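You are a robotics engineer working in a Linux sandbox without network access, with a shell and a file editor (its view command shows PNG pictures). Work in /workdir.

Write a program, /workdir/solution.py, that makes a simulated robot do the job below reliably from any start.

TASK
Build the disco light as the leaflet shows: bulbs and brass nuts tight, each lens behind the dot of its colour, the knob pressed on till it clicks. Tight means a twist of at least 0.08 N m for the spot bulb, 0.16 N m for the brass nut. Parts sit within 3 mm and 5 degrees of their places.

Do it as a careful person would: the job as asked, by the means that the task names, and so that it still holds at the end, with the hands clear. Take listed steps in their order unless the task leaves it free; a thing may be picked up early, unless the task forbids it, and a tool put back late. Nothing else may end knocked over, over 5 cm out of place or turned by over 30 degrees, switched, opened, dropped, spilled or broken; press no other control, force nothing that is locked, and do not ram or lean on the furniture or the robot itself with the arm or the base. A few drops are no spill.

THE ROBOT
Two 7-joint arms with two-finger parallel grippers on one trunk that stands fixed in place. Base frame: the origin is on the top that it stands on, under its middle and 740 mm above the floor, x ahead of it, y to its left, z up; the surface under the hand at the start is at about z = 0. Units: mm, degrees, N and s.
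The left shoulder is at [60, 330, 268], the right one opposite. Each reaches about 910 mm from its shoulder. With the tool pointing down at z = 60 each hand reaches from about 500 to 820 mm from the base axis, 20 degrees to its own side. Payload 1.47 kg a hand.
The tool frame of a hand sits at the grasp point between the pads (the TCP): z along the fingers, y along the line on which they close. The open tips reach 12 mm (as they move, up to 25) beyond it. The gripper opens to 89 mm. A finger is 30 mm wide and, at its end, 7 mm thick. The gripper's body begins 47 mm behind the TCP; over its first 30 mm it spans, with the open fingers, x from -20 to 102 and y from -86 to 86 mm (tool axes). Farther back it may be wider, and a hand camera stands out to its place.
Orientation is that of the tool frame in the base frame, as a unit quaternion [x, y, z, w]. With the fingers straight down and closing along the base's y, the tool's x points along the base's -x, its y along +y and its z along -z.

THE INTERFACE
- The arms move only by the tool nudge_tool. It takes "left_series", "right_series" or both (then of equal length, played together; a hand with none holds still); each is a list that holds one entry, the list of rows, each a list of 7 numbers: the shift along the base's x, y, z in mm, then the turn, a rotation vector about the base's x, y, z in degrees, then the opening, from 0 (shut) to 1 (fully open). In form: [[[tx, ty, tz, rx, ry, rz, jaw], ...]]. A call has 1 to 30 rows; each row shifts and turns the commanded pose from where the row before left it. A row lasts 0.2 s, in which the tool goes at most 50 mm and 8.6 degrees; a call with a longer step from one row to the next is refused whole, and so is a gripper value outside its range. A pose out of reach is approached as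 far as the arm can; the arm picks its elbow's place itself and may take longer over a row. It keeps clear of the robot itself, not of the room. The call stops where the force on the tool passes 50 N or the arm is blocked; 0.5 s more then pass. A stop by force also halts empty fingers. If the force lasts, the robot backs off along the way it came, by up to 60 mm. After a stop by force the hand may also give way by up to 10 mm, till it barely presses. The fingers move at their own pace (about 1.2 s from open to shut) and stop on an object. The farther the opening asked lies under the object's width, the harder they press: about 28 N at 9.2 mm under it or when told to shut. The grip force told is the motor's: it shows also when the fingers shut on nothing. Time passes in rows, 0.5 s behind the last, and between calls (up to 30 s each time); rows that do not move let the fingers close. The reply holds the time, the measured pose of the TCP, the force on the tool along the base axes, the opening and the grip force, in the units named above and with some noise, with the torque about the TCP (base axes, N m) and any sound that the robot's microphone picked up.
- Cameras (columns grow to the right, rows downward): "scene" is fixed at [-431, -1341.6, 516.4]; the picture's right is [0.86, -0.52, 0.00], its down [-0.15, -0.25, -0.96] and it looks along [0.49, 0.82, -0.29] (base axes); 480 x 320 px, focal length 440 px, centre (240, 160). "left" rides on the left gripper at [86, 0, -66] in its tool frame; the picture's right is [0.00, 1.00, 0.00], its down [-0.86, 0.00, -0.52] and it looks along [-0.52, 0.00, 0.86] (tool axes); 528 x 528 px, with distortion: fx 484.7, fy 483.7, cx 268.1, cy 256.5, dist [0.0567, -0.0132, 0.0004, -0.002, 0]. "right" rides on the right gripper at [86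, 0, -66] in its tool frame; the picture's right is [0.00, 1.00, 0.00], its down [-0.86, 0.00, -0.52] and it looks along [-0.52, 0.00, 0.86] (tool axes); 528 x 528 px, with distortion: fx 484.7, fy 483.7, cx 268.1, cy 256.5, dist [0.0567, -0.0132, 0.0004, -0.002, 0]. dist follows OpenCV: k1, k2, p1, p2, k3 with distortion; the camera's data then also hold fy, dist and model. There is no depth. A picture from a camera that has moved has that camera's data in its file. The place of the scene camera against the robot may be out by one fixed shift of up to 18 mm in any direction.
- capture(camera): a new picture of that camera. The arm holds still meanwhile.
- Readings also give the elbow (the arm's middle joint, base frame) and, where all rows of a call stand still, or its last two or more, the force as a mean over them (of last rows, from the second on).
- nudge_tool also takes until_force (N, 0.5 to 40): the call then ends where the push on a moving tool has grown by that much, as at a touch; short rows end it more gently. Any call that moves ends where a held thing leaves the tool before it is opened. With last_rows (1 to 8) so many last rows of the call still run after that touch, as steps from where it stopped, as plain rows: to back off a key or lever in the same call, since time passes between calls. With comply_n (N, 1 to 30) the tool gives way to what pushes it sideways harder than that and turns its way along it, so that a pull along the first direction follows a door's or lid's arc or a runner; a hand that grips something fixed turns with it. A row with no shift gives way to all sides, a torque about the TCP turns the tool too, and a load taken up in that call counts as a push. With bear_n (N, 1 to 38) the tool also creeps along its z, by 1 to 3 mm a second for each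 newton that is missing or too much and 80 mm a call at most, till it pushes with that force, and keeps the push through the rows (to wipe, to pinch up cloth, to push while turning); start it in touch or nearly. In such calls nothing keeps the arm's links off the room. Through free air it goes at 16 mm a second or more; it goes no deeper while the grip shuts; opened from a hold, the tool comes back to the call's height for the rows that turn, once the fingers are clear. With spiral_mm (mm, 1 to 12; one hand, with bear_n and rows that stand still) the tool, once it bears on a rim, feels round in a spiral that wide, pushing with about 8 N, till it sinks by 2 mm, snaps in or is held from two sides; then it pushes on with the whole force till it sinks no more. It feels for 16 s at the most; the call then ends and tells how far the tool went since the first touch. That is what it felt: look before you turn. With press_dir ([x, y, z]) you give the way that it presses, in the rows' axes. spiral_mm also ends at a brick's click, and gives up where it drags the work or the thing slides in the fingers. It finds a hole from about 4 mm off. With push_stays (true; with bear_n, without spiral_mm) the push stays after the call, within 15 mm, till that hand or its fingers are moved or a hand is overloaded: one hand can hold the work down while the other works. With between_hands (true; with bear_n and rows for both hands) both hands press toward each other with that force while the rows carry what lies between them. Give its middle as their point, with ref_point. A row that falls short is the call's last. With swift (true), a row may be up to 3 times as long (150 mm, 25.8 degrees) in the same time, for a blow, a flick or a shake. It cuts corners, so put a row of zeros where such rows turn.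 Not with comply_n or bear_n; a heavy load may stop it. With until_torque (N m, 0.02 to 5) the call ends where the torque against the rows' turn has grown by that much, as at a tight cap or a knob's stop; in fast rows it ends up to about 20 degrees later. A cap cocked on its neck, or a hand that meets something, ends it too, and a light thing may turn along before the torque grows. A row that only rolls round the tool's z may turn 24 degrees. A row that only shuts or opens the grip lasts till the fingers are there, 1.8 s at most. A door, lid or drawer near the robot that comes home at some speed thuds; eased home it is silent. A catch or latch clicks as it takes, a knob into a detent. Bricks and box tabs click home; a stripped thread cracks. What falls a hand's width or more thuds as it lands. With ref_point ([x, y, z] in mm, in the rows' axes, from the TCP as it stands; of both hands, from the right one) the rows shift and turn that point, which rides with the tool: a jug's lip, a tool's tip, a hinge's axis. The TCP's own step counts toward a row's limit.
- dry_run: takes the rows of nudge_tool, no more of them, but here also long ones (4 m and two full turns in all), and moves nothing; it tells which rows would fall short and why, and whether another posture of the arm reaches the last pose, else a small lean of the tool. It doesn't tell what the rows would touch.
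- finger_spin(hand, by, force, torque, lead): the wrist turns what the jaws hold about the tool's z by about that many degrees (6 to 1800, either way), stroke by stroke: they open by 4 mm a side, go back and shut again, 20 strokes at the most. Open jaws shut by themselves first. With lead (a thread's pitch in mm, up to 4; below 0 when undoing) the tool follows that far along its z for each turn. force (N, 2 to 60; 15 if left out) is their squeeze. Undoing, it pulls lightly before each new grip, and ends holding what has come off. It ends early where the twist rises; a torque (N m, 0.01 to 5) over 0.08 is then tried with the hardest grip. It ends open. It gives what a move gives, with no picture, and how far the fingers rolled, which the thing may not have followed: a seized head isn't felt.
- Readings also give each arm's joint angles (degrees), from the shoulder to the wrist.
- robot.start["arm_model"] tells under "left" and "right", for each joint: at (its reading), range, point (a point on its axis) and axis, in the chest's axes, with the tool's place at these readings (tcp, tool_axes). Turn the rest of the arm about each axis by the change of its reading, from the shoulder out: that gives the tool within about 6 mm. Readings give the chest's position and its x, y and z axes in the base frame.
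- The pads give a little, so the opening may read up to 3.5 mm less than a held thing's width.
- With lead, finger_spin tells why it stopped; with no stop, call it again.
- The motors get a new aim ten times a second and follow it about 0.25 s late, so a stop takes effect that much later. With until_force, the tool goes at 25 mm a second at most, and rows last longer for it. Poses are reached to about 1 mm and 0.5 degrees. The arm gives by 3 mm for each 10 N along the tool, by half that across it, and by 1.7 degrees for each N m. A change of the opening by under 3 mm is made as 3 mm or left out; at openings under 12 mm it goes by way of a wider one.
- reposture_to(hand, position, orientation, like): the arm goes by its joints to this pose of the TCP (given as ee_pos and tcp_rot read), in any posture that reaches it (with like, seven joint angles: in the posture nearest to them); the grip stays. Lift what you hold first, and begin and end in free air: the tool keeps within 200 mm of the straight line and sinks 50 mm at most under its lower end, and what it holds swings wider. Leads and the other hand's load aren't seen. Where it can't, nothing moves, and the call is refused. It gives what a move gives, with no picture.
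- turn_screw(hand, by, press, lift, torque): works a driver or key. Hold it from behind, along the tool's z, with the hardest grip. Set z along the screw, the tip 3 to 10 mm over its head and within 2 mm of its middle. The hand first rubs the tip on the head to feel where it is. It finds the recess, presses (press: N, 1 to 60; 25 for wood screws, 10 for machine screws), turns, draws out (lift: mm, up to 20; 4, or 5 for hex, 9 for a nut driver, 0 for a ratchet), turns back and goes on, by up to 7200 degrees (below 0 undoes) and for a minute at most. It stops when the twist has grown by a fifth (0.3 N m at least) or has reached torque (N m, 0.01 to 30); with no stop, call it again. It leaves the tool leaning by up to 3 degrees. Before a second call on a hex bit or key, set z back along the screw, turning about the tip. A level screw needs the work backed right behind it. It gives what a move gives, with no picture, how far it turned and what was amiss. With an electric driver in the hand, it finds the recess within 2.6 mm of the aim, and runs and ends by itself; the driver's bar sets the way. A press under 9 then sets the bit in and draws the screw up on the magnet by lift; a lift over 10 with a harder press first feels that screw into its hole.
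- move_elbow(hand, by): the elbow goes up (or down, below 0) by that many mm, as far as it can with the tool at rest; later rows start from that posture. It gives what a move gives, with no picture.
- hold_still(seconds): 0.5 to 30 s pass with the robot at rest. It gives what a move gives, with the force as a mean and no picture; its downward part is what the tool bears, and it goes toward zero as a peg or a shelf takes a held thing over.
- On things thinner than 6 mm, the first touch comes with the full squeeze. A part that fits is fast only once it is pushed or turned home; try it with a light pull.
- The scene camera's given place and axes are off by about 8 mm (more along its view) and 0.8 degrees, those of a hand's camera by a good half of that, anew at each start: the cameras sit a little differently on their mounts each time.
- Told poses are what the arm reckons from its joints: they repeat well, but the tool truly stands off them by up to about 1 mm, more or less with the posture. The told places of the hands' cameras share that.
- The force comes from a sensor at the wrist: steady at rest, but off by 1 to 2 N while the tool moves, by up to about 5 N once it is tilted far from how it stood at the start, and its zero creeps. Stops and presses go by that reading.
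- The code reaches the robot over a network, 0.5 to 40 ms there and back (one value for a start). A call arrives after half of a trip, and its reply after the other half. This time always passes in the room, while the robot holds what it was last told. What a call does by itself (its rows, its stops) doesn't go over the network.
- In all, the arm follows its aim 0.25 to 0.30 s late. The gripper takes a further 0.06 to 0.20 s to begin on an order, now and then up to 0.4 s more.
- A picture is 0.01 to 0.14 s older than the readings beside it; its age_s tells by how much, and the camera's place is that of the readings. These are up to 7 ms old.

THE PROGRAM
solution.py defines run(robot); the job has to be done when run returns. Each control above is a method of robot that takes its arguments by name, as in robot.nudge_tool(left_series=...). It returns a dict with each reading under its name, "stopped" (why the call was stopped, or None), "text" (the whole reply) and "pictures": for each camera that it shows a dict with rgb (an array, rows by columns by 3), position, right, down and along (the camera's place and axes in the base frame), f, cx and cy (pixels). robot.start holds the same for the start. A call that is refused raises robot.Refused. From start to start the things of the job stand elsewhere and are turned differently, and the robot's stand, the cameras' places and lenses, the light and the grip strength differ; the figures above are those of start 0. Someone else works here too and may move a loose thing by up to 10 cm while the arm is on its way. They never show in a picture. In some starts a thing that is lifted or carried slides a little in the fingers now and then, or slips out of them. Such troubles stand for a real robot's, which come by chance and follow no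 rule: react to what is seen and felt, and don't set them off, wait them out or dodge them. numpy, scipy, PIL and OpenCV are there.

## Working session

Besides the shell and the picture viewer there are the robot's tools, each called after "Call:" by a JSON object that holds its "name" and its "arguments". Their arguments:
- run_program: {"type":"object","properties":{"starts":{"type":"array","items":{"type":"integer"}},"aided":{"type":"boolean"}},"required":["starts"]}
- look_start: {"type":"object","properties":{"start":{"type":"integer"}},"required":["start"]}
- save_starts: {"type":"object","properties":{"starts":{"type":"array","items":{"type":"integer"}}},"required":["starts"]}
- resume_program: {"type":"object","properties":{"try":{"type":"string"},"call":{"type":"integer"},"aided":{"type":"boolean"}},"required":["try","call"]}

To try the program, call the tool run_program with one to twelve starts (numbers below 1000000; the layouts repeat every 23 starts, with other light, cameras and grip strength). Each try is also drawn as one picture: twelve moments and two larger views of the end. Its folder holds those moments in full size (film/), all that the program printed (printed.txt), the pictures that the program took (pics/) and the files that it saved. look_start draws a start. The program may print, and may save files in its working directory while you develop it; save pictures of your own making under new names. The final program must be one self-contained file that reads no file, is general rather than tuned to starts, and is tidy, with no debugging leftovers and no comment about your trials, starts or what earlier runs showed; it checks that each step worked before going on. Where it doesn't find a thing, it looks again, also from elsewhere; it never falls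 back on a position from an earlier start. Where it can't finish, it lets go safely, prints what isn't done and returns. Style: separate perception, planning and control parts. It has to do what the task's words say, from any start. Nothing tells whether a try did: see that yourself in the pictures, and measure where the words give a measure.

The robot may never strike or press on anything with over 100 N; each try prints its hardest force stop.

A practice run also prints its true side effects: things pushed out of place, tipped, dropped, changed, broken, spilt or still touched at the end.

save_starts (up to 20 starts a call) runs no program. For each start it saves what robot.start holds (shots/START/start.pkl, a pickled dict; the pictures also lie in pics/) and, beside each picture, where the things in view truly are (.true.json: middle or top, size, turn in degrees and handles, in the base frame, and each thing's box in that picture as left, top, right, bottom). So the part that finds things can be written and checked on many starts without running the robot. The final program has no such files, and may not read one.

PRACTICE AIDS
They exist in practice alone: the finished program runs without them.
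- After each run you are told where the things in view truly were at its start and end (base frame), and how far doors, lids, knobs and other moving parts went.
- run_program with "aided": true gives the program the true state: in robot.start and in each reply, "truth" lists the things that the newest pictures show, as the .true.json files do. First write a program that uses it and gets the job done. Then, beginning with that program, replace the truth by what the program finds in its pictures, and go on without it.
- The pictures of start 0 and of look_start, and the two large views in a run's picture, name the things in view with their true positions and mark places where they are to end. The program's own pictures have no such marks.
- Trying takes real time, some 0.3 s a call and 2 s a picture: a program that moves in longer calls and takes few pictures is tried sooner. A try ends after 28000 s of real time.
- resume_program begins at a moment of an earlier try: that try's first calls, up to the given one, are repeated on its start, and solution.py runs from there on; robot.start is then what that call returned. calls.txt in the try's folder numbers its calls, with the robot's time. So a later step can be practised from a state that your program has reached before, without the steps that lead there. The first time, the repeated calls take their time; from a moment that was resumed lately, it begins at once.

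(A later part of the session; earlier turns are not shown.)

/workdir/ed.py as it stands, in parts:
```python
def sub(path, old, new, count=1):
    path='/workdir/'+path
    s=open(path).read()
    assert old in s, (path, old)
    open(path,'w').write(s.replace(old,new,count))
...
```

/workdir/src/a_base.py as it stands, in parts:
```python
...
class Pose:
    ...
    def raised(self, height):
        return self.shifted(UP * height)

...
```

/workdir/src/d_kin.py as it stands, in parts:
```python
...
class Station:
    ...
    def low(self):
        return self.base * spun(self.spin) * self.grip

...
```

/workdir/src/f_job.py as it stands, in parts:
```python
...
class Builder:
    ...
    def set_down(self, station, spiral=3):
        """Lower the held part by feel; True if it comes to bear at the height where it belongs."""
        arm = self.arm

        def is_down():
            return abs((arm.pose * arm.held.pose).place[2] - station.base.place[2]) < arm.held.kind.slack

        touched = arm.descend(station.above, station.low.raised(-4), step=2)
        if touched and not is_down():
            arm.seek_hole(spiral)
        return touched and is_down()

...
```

```bash
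cd /workdir; cat src/d_kin.py
```

```text
# ======================================================================================
# Planning
# ======================================================================================


class Kinematics:
    """One arm's joints, from the robot's own arm model. Postures keep the elbow on top."""

    JOINT_MARGIN = np.array([10, 25, 10, 0.8, 10, 10, 12])
    STRAIGHTEST_ELBOW = 28.0

    def __init__(self, model, chest):
        self.reading = np.array(model['at'], float)
        self.range = np.array(model['range'], float)
        self.points = np.array(model['point'], float) + chest
        self.axes = np.array(model['axis'], float)
        self.axes /= np.linalg.norm(self.axes, axis=1, keepdims=True)
        self.tool = Pose(np.array(model['tcp']) + chest,
                         Rotation.from_matrix(np.array(model['tool_axes']).T).as_matrix())

    def chain(self, joints):
        """The tool's pose, and a point and the direction of each joint axis."""
        moved, points, axes = Pose(np.zeros(3)), [], []
        for point, axis, angle in zip(self.points, self.axes, joints - self.reading):
            points.append(moved(point))
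            axes.append(moved.axes @ axis)
            about = turn(axis * angle)
            moved = moved * Pose(point - about @ point, about)
        return moved * self.tool, np.array(points), np.array(axes)

    def tool_pose(self, joints):
        return self.chain(joints)[0]

    def posture(self, pose):
        """Joint angles that reach the pose with room to spare, or None."""
        swing = bearing(pose([0, 0, -245]) - self.points[0]) * np.sign(self.axes[0, 2])
        joints = np.array([swing, -10, 0, 125, 0, 70, 0], float)
        wrong = self.tool_pose(joints).axes.T @ pose.axes
        roll = np.degrees(np.arctan2(wrong[1, 0] - wrong[0, 1], wrong[0, 0] + wrong[1, 1]))
        joints[6] = roll * np.sign(self.axes[6] @ self.tool.axes[:, 2])
        for _ in range(30):
            tool, points, axes = self.chain(joints)
            error = np.r_[(pose.place - tool.place) / 300, np.radians(turn_vector(pose.axes @ tool.axes.T))]
            jacobian = np.r_[np.cross(axes, tool.place - points).T / 300, axes.T]
            inverse = jacobian.T @ np.linalg.inv(jacobian @ jacobian.T + 1e-4 * np.eye(6))
            untwist = -np.radians(joints) * (0, 0, 0.7, 0, 0.2, 0, 0)
            step = np.degrees(inverse @ (error - jacobian @ untwist) + untwist)
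            joints += step * min(1.0, 25 / max(np.abs(step).max(), 1e-9))
            if np.abs(step).max() < 0.1:
                break
        joints[6] = wrapped(joints[6])
        inside = np.minimum(joints - self.range[:, 0], self.range[:, 1] - joints) > self.JOINT_MARGIN
        if np.abs(error).max() < 3e-3 and inside.all() and joints[3] > self.STRAIGHTEST_ELBOW:
            return joints
        return None


# ---- Where to look from ----

ABOVE_ALL = 400.0  # a height at which the hands pass over everything on the bench
LEFT_PARKED = Pose(LEFT_COLUMN + yawed(10) @ (180, 0, 430), tool_axes(190))
RIGHT_PARKED = Pose(COLUMN + yawed(-85) @ (330, 0, ABOVE_ALL), tool_axes(95))


def camera_pose(target, distance, heading, steepness):
    """Tool pose whose camera looks at target along heading, that steeply downward."""
    axes = tool_axes(heading, 58.92 - steepness)
    eye = np.asarray(target, float) - distance * axes @ CAMERA_MOUNT.axes[:, 2]
    return Pose(eye - axes @ CAMERA_MOUNT.place, axes)


def survey_poses(shift=0):
    """Poses whose pictures together cover the bench within reach."""
    near = [(swing + shift, 250, 500, 72) for swing in (-85, -50, -15, 20, 55, 90)]
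    far = [(swing + shift, 520, 500, 86) for swing in (65, 35, 5, -25, -55)]
    return [camera_pose(COLUMN + yawed(swing) @ (radius, 0, 0), distance, swing + 180, steepness)
            for swing, radius, distance, steepness in near + far]


def over(spot, height, roll=0):
    """Fingers down over the spot, or as near to it as the arm comfortably gets."""
    swing = bearing(spot - COLUMN)
    radius = np.clip(flat_distance(spot, COLUMN), 250, 570)
    return Pose(COLUMN + yawed(swing) @ (radius, 0, height), tool_axes(swing + 180 + roll))


def look_round(spot):
    """Poses whose pictures show the bench round the spot."""
    swing, radius = bearing(spot - COLUMN), np.clip(flat_distance(spot, COLUMN), 250, 520)
    steepness = np.interp(radius, (250, 520), (72, 86))
    return [camera_pose(COLUMN + yawed(each) @ (radius, 0, 0), 500, each + 180, steepness)
            for each in np.clip((swing - 10, swing + 10), -95, np.interp(radius, (250, 520), (90, 65)))]


def calibration_poses(case):
    return ([over(case((along, 0, 0)), 320, roll) for along, roll in ((-80, -110), (80, 0), (-40, 110))]
            + [over(case.place, 215, roll) for roll in (120, 40, -40, -120)])


# ---- Keeping clear ----

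@dataclass
class Solid:
    """An obstacle: a box with these half sizes, widened by a radius round its z and by a skin all round."""
    pose: Pose
    half: tuple
    radius: float = 0.0
    skin: float = 0.0

    def distance(self, points):
        x, y, cap = (np.abs((points - self.pose.place) @ self.pose.axes) - self.half).T
        side = np.hypot(np.maximum(x, 0), np.maximum(y, 0)) + np.minimum(np.maximum(x, y), 0) - self.radius
        return np.hypot(np.maximum(side, 0), np.maximum(cap, 0)) + np.minimum(np.maximum(side, cap), 0) - self.skin


def pillar(place, radius, top, bottom=-50.0):
    return Solid(Pose((*place[:2], (top + bottom) / 2)), (0, 0, (top - bottom) / 2), radius)


BENCH_AND_ROBOT = [
    Solid(Pose((0, 0, -100)), (2000, 2000, 100)),
    pillar((0, 0), 50, 80), Solid(Pose((-30, 0, 90)), (96, 29, 12)),
    Solid(Pose((-22, 0, 100), turn((0, -13, 0))) * Pose((0, 0, 350)), (24, 17, 350), 12),
    Solid(Pose(COLUMN + (17, 0, 64.5)), (0, 0, 9.5), skin=67),  # the room that the robot keeps round its arm's foot
    Solid(Pose(COLUMN + (7, 0, 176.5)), (0, 0, 123.5), skin=64),
    Solid(Pose(LEFT_COLUMN + 400 * UP, yawed(LEFT_PARKED.yaw)), (0, 62, 200), 75),
    pillar(LEFT_PARKED.place, 115, 700, LEFT_PARKED.place[2] - 25),
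    *(pillar(column, radius, top) for column in (COLUMN, LEFT_COLUMN) for radius, top in ((48, 160), (65, 14)))]
LOOSE_THINGS = Solid(Pose((0, 0, 0)), (2000, 2000, 80))  # the layer in which they stand, wherever they are moved to


def part_solids(part):
    solids = []
    for piece in part.kind.shape.pieces:
        middle, half = (piece.max(axis=0) + piece.min(axis=0)) / 2, np.ptp(piece, axis=0) / 2
        radius = half[0] * (part.kind is not PLATE)
        solids.append(Solid(part.pose * Pose(middle), half - (radius, radius, 0), radius))
    return solids


def obstacles(bench, but=None):
    """Everything that the working hand has to keep clear of, but for one loose part or the part on one seat."""
    solids = BENCH_AND_ROBOT + [pillar(hole, 36, 26) for hole in bench.bulb_holes]
    if bench.leaflet:
        solids.append(Solid(bench.leaflet * Pose((0, 0, 0), turn((-27, 0, 0))) * Pose((0, 48, 150)), (214, 52, 152)))
    if bench.case:
        solids.append(Solid(bench.case, (155, 65, CASE_TOP)))
        solids += [pillar(bench.case((x, LAMP_Y, 0)), 23, 64) for x in LAMP_X]
        solids += [pillar(bench.case((x, LAMP_Y, 0)), radius, top)
                   for x in POST_X for radius, top in ((6, 129), (3, 147))]
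        solids += [solid for part in bench.parts(but) for solid in part_solids(part)]
    return solids


def surface(pieces, spacing):
    """Points about that far apart on the faces of convex pieces."""
    points = []
    for piece in pieces:
        for a, b, c in piece[ConvexHull(piece).simplices]:
            count = int(max(np.linalg.norm([a - b, b - c, c - a], axis=1)) / spacing) + 1
            u, v = np.dstack(np.meshgrid(*[np.linspace(0, 1, count + 1)] * 2)).reshape(-1, 2).T
            points.append((a + np.outer(u, b - a) + np.outer(v, c - a))[u + v < 1.001])
    points = np.vstack(points)
    _, kept = np.unique(np.round(points / spacing), axis=0, return_index=True)
    return np.vstack([points[kept], *(piece for piece in pieces if len(piece) <= 12)])


@lru_cache(maxsize=None)
def hand_surface(opening):
    return np.vstack([surface(finger_pieces(opening), 6), surface(BODY_PIECES, 14)])


@lru_cache(maxsize=None)
def part_surface(kind):
    return surface(kind.shape.pieces, 8)


def tool_points(opening, held=None):
    """The surface of the hand and of the part that it holds, in the tool's frame."""
    hand = hand_surface(round(opening))
    return np.vstack([hand, held.pose(part_surface(held.kind))]) if held else hand


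def clearances(solids, points, poses):
    """How near the points of the tool come to each solid over these poses."""
    placed = np.vstack([pose(points) for pose in poses])
    return np.array([solid.distance(placed).min() for solid in solids])


def backed(pose, distance):
    return pose.changed((0, 0, -distance, 0, 0, 0))


def detours(start, goal):
    """Poses high over the bench by way of which the hand may get round something."""
    swings = [bearing(end.place - COLUMN) for end in (start, goal)]
    rolls = [wrapped(end.yaw - swing) for end, swing in zip((start, goal), swings)] + [-80, 80]
    for height, radius, share, roll in itertools.product((280, ABOVE_ALL), (210, 300), (0.5, 0.9, 0.1), rolls):
        swing = swings[0] + share * (swings[1] - swings[0])
        yield Pose(COLUMN + yawed(swing) @ (radius, 0, height), tool_axes(swing + 180 + roll))


def route(kinematics, start, joints, goal, points, solids):
    """The lowest clear way by the joints, from behind start to behind goal: pairs of pose and posture."""
    room = np.minimum(25, np.minimum(*(clearances(solids, points, [end]) for end in (start, goal))) - 3)

    def is_free(*poses):
        return (clearances(solids, points, poses) > room).all()

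    def is_open(first, last):
        postures = np.linspace(first[1], last[1], int(np.abs(last[1] - first[1]).max() / 3) + 4)[1:-1]
        return is_free(*map(kinematics.tool_pose, postures))

    def stages(poses):
        return [(pose, posture) for pose in poses if (posture := kinematics.posture(pose)) is not None]

    def behind(end):
        return stages(itertools.takewhile(is_free, (backed(end, rise) for rise in range(40, 241, 40))))

    firsts, lasts = [(start, joints)] + behind(start), stages([goal]) + behind(goal)
    for i, j in sorted(np.ndindex(len(firsts), len(lasts)), key=lambda pair: sum(pair) + max(pair)):
        if is_open(firsts[i], lasts[j]):
            return [firsts[i], lasts[j]]
    for via in stages(filter(is_free, detours(start, goal))):
        first, last = (next((end for end in ends if is_open(end, via)), None) for ends in (firsts, lasts))
        if first and last:
            return [first, via, last]
    return None


# ---- Where the hand works ----

FINGER_GAP = 5.0  # between an open finger and the part
HOVER = 85.0  # how far back the hand looks and travels
SPIN_START, SPIN_STROKE = -80.0, 170.0  # the wrist's angles while it screws


def open_for(kind):
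    return kind.width + 2 * FINGER_GAP


def grip_frame(kind, lean=0.0, offset=0.0):
    """The tool in the frame of the part that it holds. A leaning hand grips with its pads' low corners."""
    along = np.clip(0.6 * lean, -11, 11)
    axes = tool_axes(0, lean)
    height = kind.grip + (15 - abs(along)) * abs(np.sin(np.radians(lean)))
    return Pose((offset, 0, height) - axes @ (along, 0, tip_depth(kind.width)), axes)


def press_frame(kind, lean):
    """The tool in the frame of a part on whose top its shut finger tips stand."""
    axes = tool_axes(0, lean)
    return Pose(kind.size[2] * UP - axes @ (14 * np.sign(lean), 0, tip_depth(0)), axes)


def grip_rise(kind):
    """How far the fingers have to rise from their grip to be clear of the part."""
    return max(kind.size[2] - kind.grip + 8, 30)


@dataclass(eq=False)
class Station:
    """Where the hand works on a part, and the way down to there: from hover by above to low."""
    base: Pose  # of the part
    grip: Pose  # the tool in the part's frame
    opening: float
    rise: float
    slanted: bool = False  # the last stretch goes along the fingers, not straight down
    part: Part = None  # the loose one that is taken there
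    spin: float = 0.0  # of the grip round the part's axis
    cost: float = 0.0

    @property
    def low(self):
        return self.base * spun(self.spin) * self.grip

    @property
    def above(self):
        low = self.low
        return backed(low, -self.rise / low.axes[2, 2]) if self.slanted else low.raised(self.rise)

    @property
    def hover(self):
        return backed(self.above, HOVER)


class Planner:
    """Chooses stations and routes for the working hand among the things that are known."""

    def __init__(self, bench, kinematics):
        self.bench, self.kinematics = bench, kinematics
        self.shunned = []  # poses of the tool that the arm turned out not to reach

    def route(self, start, joints, goal, opening, held=None, but=None):
        solids = obstacles(self.bench, but) + [LOOSE_THINGS]
        return route(self.kinematics, start, joints, goal, tool_points(opening, held), solids)

    def cost(self, station, solids, screwed=0.0):
        """How awkward the station is, if the hand is to screw that far down there; None if it cannot be done."""
        low = station.low
        if low.axes[2, 2] > -0.4:
            return None
        poses = [low, station.above, station.hover]
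        if screwed:
            poses += [low.changed((0, 0, screwed, 0, 0, roll)) for roll in np.linspace(0, SPIN_STROKE, 8)]
        postures = []
        for pose in poses[:4] + poses[4:][-1:]:
            postures.append(self.kinematics.posture(pose))
            if postures[-1] is None:
                return None
        if screwed and postures[0][6] > 0:
            return None
        near = [solid for solid in solids if solid.distance(low.place[None])[0] < 300]
        room = clearances(near, tool_points(station.opening), poses)
        if room.min() < 1.0:
            return None
        wrist = abs(postures[0][6] - SPIN_START * bool(screwed))
        folded = max(max(posture[3] for posture in postures) - 175, 0)
        shunned = sum(np.linalg.norm(pose.place - low.place) < 20
                      and np.linalg.norm(turn_vector(pose.axes @ low.axes.T)) < 5 for pose in self.shunned)
        cramped = (0.1 * np.maximum(14 - room, 0) ** 2 + 2 * np.maximum(5 - room, 0) ** 2).sum()
        return float(cramped + (wrist / 50) ** 2 + folded ** 2 + 100 * shunned)

    def options(self, kind, station, but=None, **cost_options):
        """The station at those spins at which it can be done, the easiest first."""
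        solids = obstacles(self.bench, but)
        spins = [replace(station, spin=spin) for spin in kind.turns]
        return sorted((replace(each, cost=each.cost + cost) for each in spins
                       if (cost := self.cost(each, solids, **cost_options)) is not None), key=attrgetter('cost'))

    def for_placing(self, seat, grip):
        kind = seat.kind
        base = self.bench.case * seat.pose(kind.seated)
        return self.options(kind, Station(base, grip, open_for(kind), kind.depth + 8))

    def for_pressing(self, seat):
        kind, base = seat.kind, self.bench.case * self.bench.fitted[seat]
        stations = [Station(base, press_frame(kind, lean), 0, 10, cost=0.4 * abs(lean)) for lean in (0, 15, -15, 30, -30)]
        return sorted((each for station in stations for each in self.options(kind, station, seat)),
                      key=attrgetter('cost'))

    def for_screwing(self, seat):
        kind, pose = seat.kind, self.bench.fitted[seat]
        station = Station(self.bench.case * pose, grip_frame(kind), open_for(kind) + 8, grip_rise(kind))
        return self.options(kind, station, seat, screwed=max(pose.place[2] - kind.home, 1))

    def grasps(self, seat):
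        """Pairs of stations, at a loose part and at the seat, that go together; the easiest first."""
        kind, found = seat.kind, []
        for lean, offset in kind.grips:
            cost = 0.4 * abs(lean) + 45 * abs(offset) / kind.size[0]
            if any(pick.cost + place.cost < cost for pick, place in found):
                continue
            grip = grip_frame(kind, lean, offset)
            places = self.for_placing(seat, grip)
            for part in [part for part in self.bench.loose if part.kind is kind and places]:
                station = Station(part.pose, grip, open_for(kind), grip_rise(kind), kind is not BULB, part, cost=cost)
                found += [(pick, places[0]) for pick in self.options(kind, station, part)[:4]]
        return sorted(found, key=lambda pair: pair[0].cost + pair[1].cost)

    def for_taking(self, seat):
        """Stations at the loose parts from which there is a clear way on to the seat."""
        kind = seat.kind
        return (pick for pick, place in self.grasps(seat)[:12]
                if self.route(pick.hover, self.kinematics.posture(pick.hover), place.hover, kind.width,
                              Part(kind, pick.grip.inverse()), pick.part))
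```

```bash
cd /workdir; cat src/e_control.py; cat dev_log.py
```

```text
# ======================================================================================
# Control
# ======================================================================================

SQUEEZE = 11.0  # how far under a part's width the fingers are sent
TOUCH = 5.0  # the push that counts as a touch
STILL = np.zeros(6)


class Setback(Exception):
    """A step did not work out."""


def need(success, trouble):
    if not success:
        raise Setback(trouble)
    return success


def row_between(start, end):
    return np.r_[end.place - start.place, turn_vector(end.axes @ start.axes.T)]


class Arm:
    """Moves one arm and its fingers, and keeps what the robot last told of them."""

    def __init__(self, robot, hand):
        self.robot, self.hand = robot, hand
        self.reply = robot.start
        self.kinematics = Kinematics(robot.start['arm_model'][hand], np.array(robot.start['chest position']))
        self.aim = self.pose
        self.opening = FULL_OPENING
        self.held = None  # the part in the fingers, with its pose in the tool's frame
        self.way_out = []  # (direction, height) of the stretches that lead back into free air, the last one first
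        self.sounds = ''

    def reading(self, name):
        return self.reply[f'{self.hand}_{name}']

    @property
    def pose(self):
        return Pose(self.reading('ee_pos'), Rotation.from_quat(self.reading('tcp_rot')).as_matrix())

    @property
    def joints(self):
        return np.array(self.reading('joint angles'), float)

    @property
    def width(self):
        return float(self.reading('gripper_width'))

    def _ask(self, control, **arguments):
        try:
            return getattr(self.robot, control)(**arguments)
        except self.robot.Refused as refusal:
            raise Setback(f'the robot refused a move: {refusal}') from refusal

    def _act(self, control, aim=None, **arguments):
        """Run a control; gives why it was stopped. Rows count from the aim, which the readings scatter round."""
        self.reply = self._ask(control, **arguments)
        self.sounds += str(self.reply.get('heard') or '')
        stopped = str(self.reply['stopped'] or '')
        if aim and not stopped and np.linalg.norm(aim.place - self.pose.place) > 6:
            stopped = 'the arm fell short'
        self.aim = between(aim, self.pose, 0.3) if aim and not stopped else self.pose
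        if self.held and (self.width < self.held.kind.width - 4 or 'left the tool' in stopped):
            kind, self.held = self.held.kind, None
            raise Setback(f'the {kind.name} slipped out of the fingers')
        return stopped

    def _series(self, rows):
        return {f'{self.hand}_series': [[[*map(float, row), self.opening / FULL_OPENING] for row in rows]]}

    def _glide(self, target, step, **options):
        start, whole = self.aim, row_between(self.aim, target)
        count = int(np.ceil(max(np.linalg.norm(whole[:3]) / step, np.linalg.norm(whole[3:]) / 7)))
        for done in range(0, count if np.abs(whole).max() > 0.25 else 0, 30):
            rows = min(30, count - done)
            aim = between(start, target, (done + rows) / count)
            if stopped := self._act('nudge_tool', aim, **self._series([whole / count] * rows), **options):
                return stopped
        return ''

    def reaches(self, poses):
        """Whether the robot reckons that the tool can go straight from pose to pose."""
        rows = [row_between(*pair) for pair in zip([self.aim, *poses], poses)]
        return 'fall short' not in self._ask('dry_run', **self._series(rows))['text']

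    def move(self, target):
        """Go straight to the target, through free air."""
        need(not self._glide(target, 30), 'the hand was stopped on its way')

    def feel(self, target, step=2.0):
        """Go gently toward the target; True at a touch."""
        stopped = self._glide(target, step, until_force=TOUCH)
        need(not stopped or 'force' in stopped, 'the hand was stopped on its way')
        return bool(stopped)

    def descend(self, start, end, step=5.0):
        """Feel the way down from start to end, and note the way back; True at a touch."""
        self.move(start)
        self.way_out.append((start.place - end.place, start.place[2]))
        return self.feel(end, step)

    def withdraw(self, keep=0):
        """Go back the way that the hand came down, but for its first `keep` stretches."""
        while len(self.way_out) > keep:
            direction, height = self.way_out[-1]
            self.move(self.aim.shifted(direction * max(height - self.aim.place[2], 0) / direction[2]))
            self.way_out.pop()

    def swing(self, goal, joints):
        """Go by the joints, in short legs."""
        postures = np.linspace(self.joints, joints, int(abs(joints[0] - self.joints[0]) / 50) + 2)[1:]
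        for pose, posture in zip([*map(self.kinematics.tool_pose, postures[:-1]), goal], postures):
            stopped = self._act('reposture_to', pose, hand=self.hand, position=pose.place.tolist(),
                                orientation=Rotation.from_matrix(pose.axes).as_quat().tolist(), like=posture.tolist())
            need(not stopped, 'the arm was stopped on its way')

    def open_to(self, opening):
        self.held, self.opening = None, float(np.clip(opening, 0, FULL_OPENING))
        self._act('nudge_tool', self.aim, **self._series([STILL]))

    def clasp(self, kind):
        """Shut the fingers on a part of this kind; False if they do not meet one."""
        self.open_to(kind.width - SQUEEZE)
        return abs(self.width - kind.width) < 3

    def press(self, force):
        """Push straight down for a while, then ease off."""
        self._act('nudge_tool', **self._series([STILL] * 15), bear_n=force, press_dir=[0, 0, -1])
        self._act('nudge_tool', **self._series([np.r_[UP * 0.2 * force, 0, 0, 0]] * 2))

    def seek_hole(self, radius):
        """Press down what the fingers hold and feel round with it till it sinks."""
        self._act('nudge_tool', **self._series([STILL] * 5), bear_n=10, spiral_mm=radius, press_dir=[0, 0, -1])

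    def screw(self, kind, degrees):
        """Screw the part that stands between the fingers; gives how far they rolled and whether it came tight."""
        stopped = self._act('finger_spin', hand=self.hand, by=degrees, force=15, torque=kind.torque, lead=kind.pitch)
        rolled = self.reply.get('fingers rolled', 0)
        self.open_to(open_for(kind))
        slipping = re.search(r'slip, at about ([\d.]+)', stopped)
        return rolled, 'rose to the torque' in stopped or bool(slipping) and float(slipping[1]) > 0.8 * kind.torque

    def picture(self):
        return self._ask('capture', camera=self.hand)['pictures'][self.hand]


# ---- dev logging ----
import pickle, time, traceback, sys
np.set_printoptions(precision=2,suppress=True,linewidth=200)
LOG=[]; CALLS=[]; BUILDER=[None]
TRUE_NAME={'knob':'speed knob','bulb':'spot bulb','barrel':'lamp barrel','nut':'brass nut'}
def _stack():
    return '>'.join(f.name for f in traceback.extract_stack() if f.filename==__file__ and f.name not in('_fit_part','fit_part','_init','need','run','_run','build','_stack','_watch','call','_rows','_look','_act','_ask','_glide','_go','<lambda>','<genexpr>','<listcomp>','picture'))
class Spy:
    def __init__(s,r): s.r=r; s.start=r.start; s.Refused=r.Refused; s.n=0; s.truth=None
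    def __getattr__(s,name):
        def call(**kw):
            try: rep=getattr(s.r,name)(**kw)
            except s.r.Refused as e:
                s.n+=1; CALLS.append(f'{s.n} {name} {_stack()} REFUSED {e} {kw}'); print(CALLS[-1][:400]); raise
            s.n+=1
            if name=='capture':
                s.truth=rep.get('truth'); CALLS.append(f'{s.n} capture {_stack()}')
            elif name=='dry_run':
                CALLS.append(f'{s.n} dry {_stack()} {rep["text"][:200]}')
                if 'fall short' in rep['text']: print('!',CALLS[-1])
            else:
                h='left' if kw.get('hand')=='left' or 'left_series' in kw else 'right'
                ex={k:v for k,v in rep.items() if k in('heard','fingers rolled','strokes')}
                CALLS.append(f"{s.n} t={rep['t']} {name[:5]} {_stack()} p={rep[h+'_ee_pos']} F={rep[h+'_ft_force']} w={rep[h+'_gripper_width']} g={rep[h+'_grasp_force']} q={np.round(rep[h+'_joint angles']).astype(int).tolist()} {ex or ''} {rep['stopped'] or ''}")
                if (rep['stopped'] and 'changed by as much' not in rep['stopped'] and 'rose to the torque' not in rep['stopped'] and 'it sank and bears' not in rep['stopped']) or (rep.get('heard') and rep.get('heard')!='snap'): print('!',CALLS[-1])
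            return rep
        return call
_look0=Builder.look
def _look(self):
    v=_look0(self); b=self.bench; BUILDER[0]=self
    P=lambda p: None if p is None else (p.place,p.axes)
    v.n=self.arm.robot.n
    LOG.append(dict(n=v.n,tag=_stack(),p=self.arm.pose.place,R=self.arm.pose.axes,w=self.arm.width,truth=self.arm.robot.truth,mount=P(self.camera.mount),colour=self.camera.bench_colour,
        holes=b.bulb_holes,case=P(b.case),leaflet=P(b.leaflet),held=self.arm.held and (self.arm.held.kind.name,P(self.arm.held.pose)),seat=self.todo and (self.todo[0].kind.name,self.todo[0].x,self.todo[0].y),loose=[(p.kind.name,P(p.pose)) for p in b.loose],fitted=[(s.kind.name,s.x,s.y,P(p)) for s,p in b.fitted.items()]))
    _watch(self,v)
    return v
_SEEN=set()
def _watch(self,v):
    T=self.arm.robot.truth or []; b=self.bench
    def near(part,pose):
        c=pose((0,0,part.kind.size[2]/2)); ts=[t for t in T if t['name']==TRUE_NAME.get(part.kind.name,part.kind.name)]
        return c,min(ts,key=lambda t:np.linalg.norm(np.array(t['centre'])-c),default=None)
    if self.arm.held:
        pose=self.arm.pose*self.arm.held.pose; c,t=near(self.arm.held,pose)
        if t:
            d=self.arm.pose.axes.T@(np.array(t['centre'])-c)
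            CALLS.append(f'     held off {d} tilt {t["tilt"]} vs {pose.tilt:.0f}')
            if np.abs(d).max()>2.2 or abs(t['tilt']-pose.tilt)>2.5: print(f'   HELD call {v.n} {_stack()} off {d} tilt {t["tilt"]} vs {pose.tilt:.0f}')
    if b.case and self.camera.is_calibrated:
        for t in T:
            if t['name']=='disco light case':
                d=np.array(t['centre'])[:2]-b.case.place[:2]
                if np.abs(d).max()>2.5: print(f'   CASE off {d} call {v.n}')
    for t in T:
        key=(t['name'],*[round(x/8) for x in t['centre']])
        if not _SEEN or not b.loose: continue
        if t['name'] in [TRUE_NAME.get(p.kind.name,p.kind.name) for p in b.loose] and key not in _SEEN:
            _SEEN.add(key)
            known=b.parts()+([Part(self.arm.held.kind,self.arm.pose*self.arm.held.pose)] if self.arm.held else [])
            dist=min(np.linalg.norm(p.pose((0,0,p.kind.size[2]/2))-t['centre']) for p in known if TRUE_NAME.get(p.kind.name,p.kind.name)==t['name'])
            if dist>6 and t['centre'][2]<55: print(f'   ASTRAY {t["name"]} {t["centre"]} tilt {t["tilt"]} by {dist:.0f} call {v.n} {_stack()}')
    _SEEN.add(0)
Builder.look=_look
_fit0=Builder.fit_part
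def _fit_part(self,seat):
    CALLS.append(f'-- {seat.kind.name} x={seat.x} call {self.arm.robot.n} t={self.arm.reply["t"]} cpu={time.process_time():.0f}')
    return _fit0(self,seat)
Builder.fit_part=_fit_part
_go0=Builder.go_over
def _go(self,options):
    g=_go0(self,options); lean=np.degrees(np.arctan2(g.grip.axes[0,2],-g.grip.axes[2,2]))
    CALLS.append(f'     station {g.base.place} lean {lean:.0f} spin {g.spin} cost {g.cost:.0f}')
    if g.cost>35: print('   hard',self.todo[0].kind.name,_stack(),CALLS[-1])
    return g
Builder.go_over=_go
_hold0=present_hold
def present_hold(view,held):
    p=_hold0(view,held); d=None if p is None else row_between(Pose((0,0,0)),held.pose.inverse()*p)
    CALLS.append(f'     hold {d}')
    if d is None or np.abs(d).max()>1.5: print(f'   hold {held.kind.name} call {view.n} {d}')
    return p
_init0=Setback.__init__
def _init(self,*a):
    _init0(self,*a); CALLS.append(f'   SETBACK {a} {_stack()} call {BUILDER[0] and BUILDER[0].arm.robot.n}'); print(CALLS[-1])
Setback.__init__=_init
_run=run
def run(robot):
    try: _run(Spy(robot))
    finally:
        print('end cpu',round(time.process_time()),'pictures',len(LOG))
        pickle.dump(LOG,open('log.pkl','wb')); open('spy.txt','w').write('\n'.join(CALLS)+'\n')
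```

```bash
cd /workdir; cat ed.py; python3 - <<'E'
from ed import *
sub('src/f_job.py',"""            return abs((arm.pose * arm.held.pose).place[2] - station.base.place[2]) < arm.held.kind.slack
""","""            return -4 < (arm.pose * arm.held.pose).place[2] - station.base.place[2] < arm.held.kind.slack
""")
sub('src/f_job.py',"station.low.raised(-4), step=2)\n        if touched and","station.low.raised(-5), step=2)\n        if touched and")
E
python3 build.py dev_log.py; python3 -c "import solution"; cat t9.py; cat dev.py
```

```text
def sub(path, old, new, count=1):
    path='/workdir/'+path
    s=open(path).read()
    assert old in s, (path, old)
    open(path,'w').write(s.replace(old,new,count))
def cut(path, start, end, new):
    """replace from start (inclusive) to end (exclusive)"""
    path='/workdir/'+path
    s=open(path).read(); i=s.index(start); j=s.index(end,i) if end else len(s)
    open(path,'w').write(s[:i]+new+s[j:])
exec(open('dev.py').read())
# find_case / check_seat on every later survey of these runs
def surveys(V):
    G=[];cur=[]
    for v in V:
        if v.tag.startswith('survey'):
            cur.append(v)
            if len(cur)==11: G.append(cur); cur=[]
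        else: cur=[]
    return G
if __name__=='__main__':
 for r in sys.argv[1:]:
    V,cam=loadrun(r); cam.is_calibrated=True
    for views in surveys(V)[:4]:
        b=bench_of(views[0].log); t=[t for v in views for t in v.truth if t['name']=='disco light case'][0]
        t0=time.time(); out=[]
        for pattern,offset in ((SOCKETS_PATTERN, LAMP_Y), (CASE_PATTERN, 0)):
            for sc,f in search(views,pattern,MIDDLE,SPAN,most=2):
                for side in (0,180):
                    rough=f*spun(side)*Pose((0,-offset,0)); p,s=b.fit_case(views,rough,(ON_BENCH,TURNING),reach=16,settle=False)
                    p,s2=b.fit_case(views,p,(ON_BENCH,TURNING))
                    out.append(f"{'SC'[offset==0]} {sc:.2f} d{flat_distance(rough.place,t['centre']):.0f}/{wrapped(rough.yaw-t['yaw']):.0f} s{s:.2f}/{s2:.2f} d{flat_distance(p.place,t['centre']):.1f}")
        print(r,views[0].n,len(b.fitted),f'{time.time()-t0:.0f}s',*out,sep='\n    ' if 0 else ' | ')
import glob,pickle,time,sys,json,os
for _f in sorted(glob.glob('/workdir/src/*.py')): exec(compile(open(_f).read(),_f,'exec'))
from mos import mosaic
np.set_printoptions(precision=2,suppress=True,linewidth=190)
KINDS={k.name:k for k in (KNOB,BULB,BARREL,PLATE,NUT,*LENSES.values())}
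TRUE={'speed knob':KNOB,'brass nut':NUT,'spot bulb':BULB,'lamp barrel':BARREL,'front plate':PLATE,**{c+' lens':LENSES[c] for c in LENS_COLOURS}}
def PP(p): return None if p is None else Pose(*p)
def bench_of(l):
    b=Bench(); b.case=PP(l['case']); b.leaflet=PP(l['leaflet']); b.loose=[Part(KINDS[n],PP(p)) for n,p in l['loose']]
    b.fitted={Seat(KINDS[n],x,y):PP(p) for n,x,y,p in l['fitted']}; b.bulb_holes=l.get('holes') or [p.pose.place for p in b.loose if p.kind is BULB]
    return b
def loadrun(path,fresh=False):
    """views of a logged run; each has .n .tag .truth .log"""
    path=path if os.path.exists(path) else 'runs/'+path
    log=pickle.load(open(path+'/log.pkl','rb')); cam=Camera(); V=[]
    files=[f for f in sorted(glob.glob(path+'/pics/*_right.png'),key=lambda f:int(os.path.basename(f).split('_')[0])) if not os.path.basename(f).startswith('000')]
    files=files[len(files)-len(log):]
    for l,f in zip(log,files):
        pic=json.load(open(f[:-3]+'json')); pic['rgb']=cv2.imread(f)[...,::-1]
        v=View(pic,l['p'],l['w'],cam); v.n=l['n']; v.tag=l['tag']; v.truth=l.get('truth') or []; v.log=l; v.file=f; V.append(v)
        v.held=l['held'] and Part(KINDS[l['held'][0]],PP(l['held'][1]))
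    if not fresh: cam.mount=PP(log[-1]['mount']); cam.bench_colour=log[-1]['colour']
    if cam.bench_colour is None: cam.learn_colour(V[:11])
    return V,cam
def kin(s):
    st=pickle.load(open(f'shots/{s%23}/start.pkl','rb')); return Kinematics(st['arm_model']['right'],np.array(st['chest position']))
def overlay(v,shape,pose,hiding=(),scale=3,pad=14,size=None,gamma=0.7,text=''):
    e=Edges(v,shape,pose,hiding)
    if len(e.points)<3: return np.zeros((50,50,3),'u1')
    e.match(2.0)
    lo=np.maximum(e.spots.min(0)-pad,0).astype(int); hi=np.minimum(e.spots.max(0)+pad,528).astype(int)
    if size: scale=size/max(hi-lo)
    im=(255*(v.rgb[lo[1]:hi[1],lo[0]:hi[0],::-1]/255)**gamma).astype('u1'); im=cv2.resize(im,None,fx=scale,fy=scale,interpolation=cv2.INTER_CUBIC)
    ok=(np.abs(e.misses(pose))<1.2)&(e.weight>0)
    for s,o in zip(e.spots,ok): cv2.circle(im,tuple(np.round((s-lo+0.5)*scale-0.5).astype(int).tolist()),1,(255,0,255) if o else (0,255,255),-1)
    cv2.putText(im,text or str(getattr(v,'n','')),(2,12),0,0.45,(255,255,255),1)
    return im
def show(views,out='v/a.png',cols=3,scale=0.8,gamma=0.8):
    ims=[]
    for v in views:
        im=cv2.resize((255*(v.rgb[...,::-1]/255)**gamma).astype('u1'),None,fx=scale,fy=scale,interpolation=cv2.INTER_AREA)
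        cv2.putText(im,f"{v.n} {v.tag[-30:]}",(2,12),0,0.42,(0,255,255),1); ims.append(im)
    mosaic(ims,out,cols,1)
```

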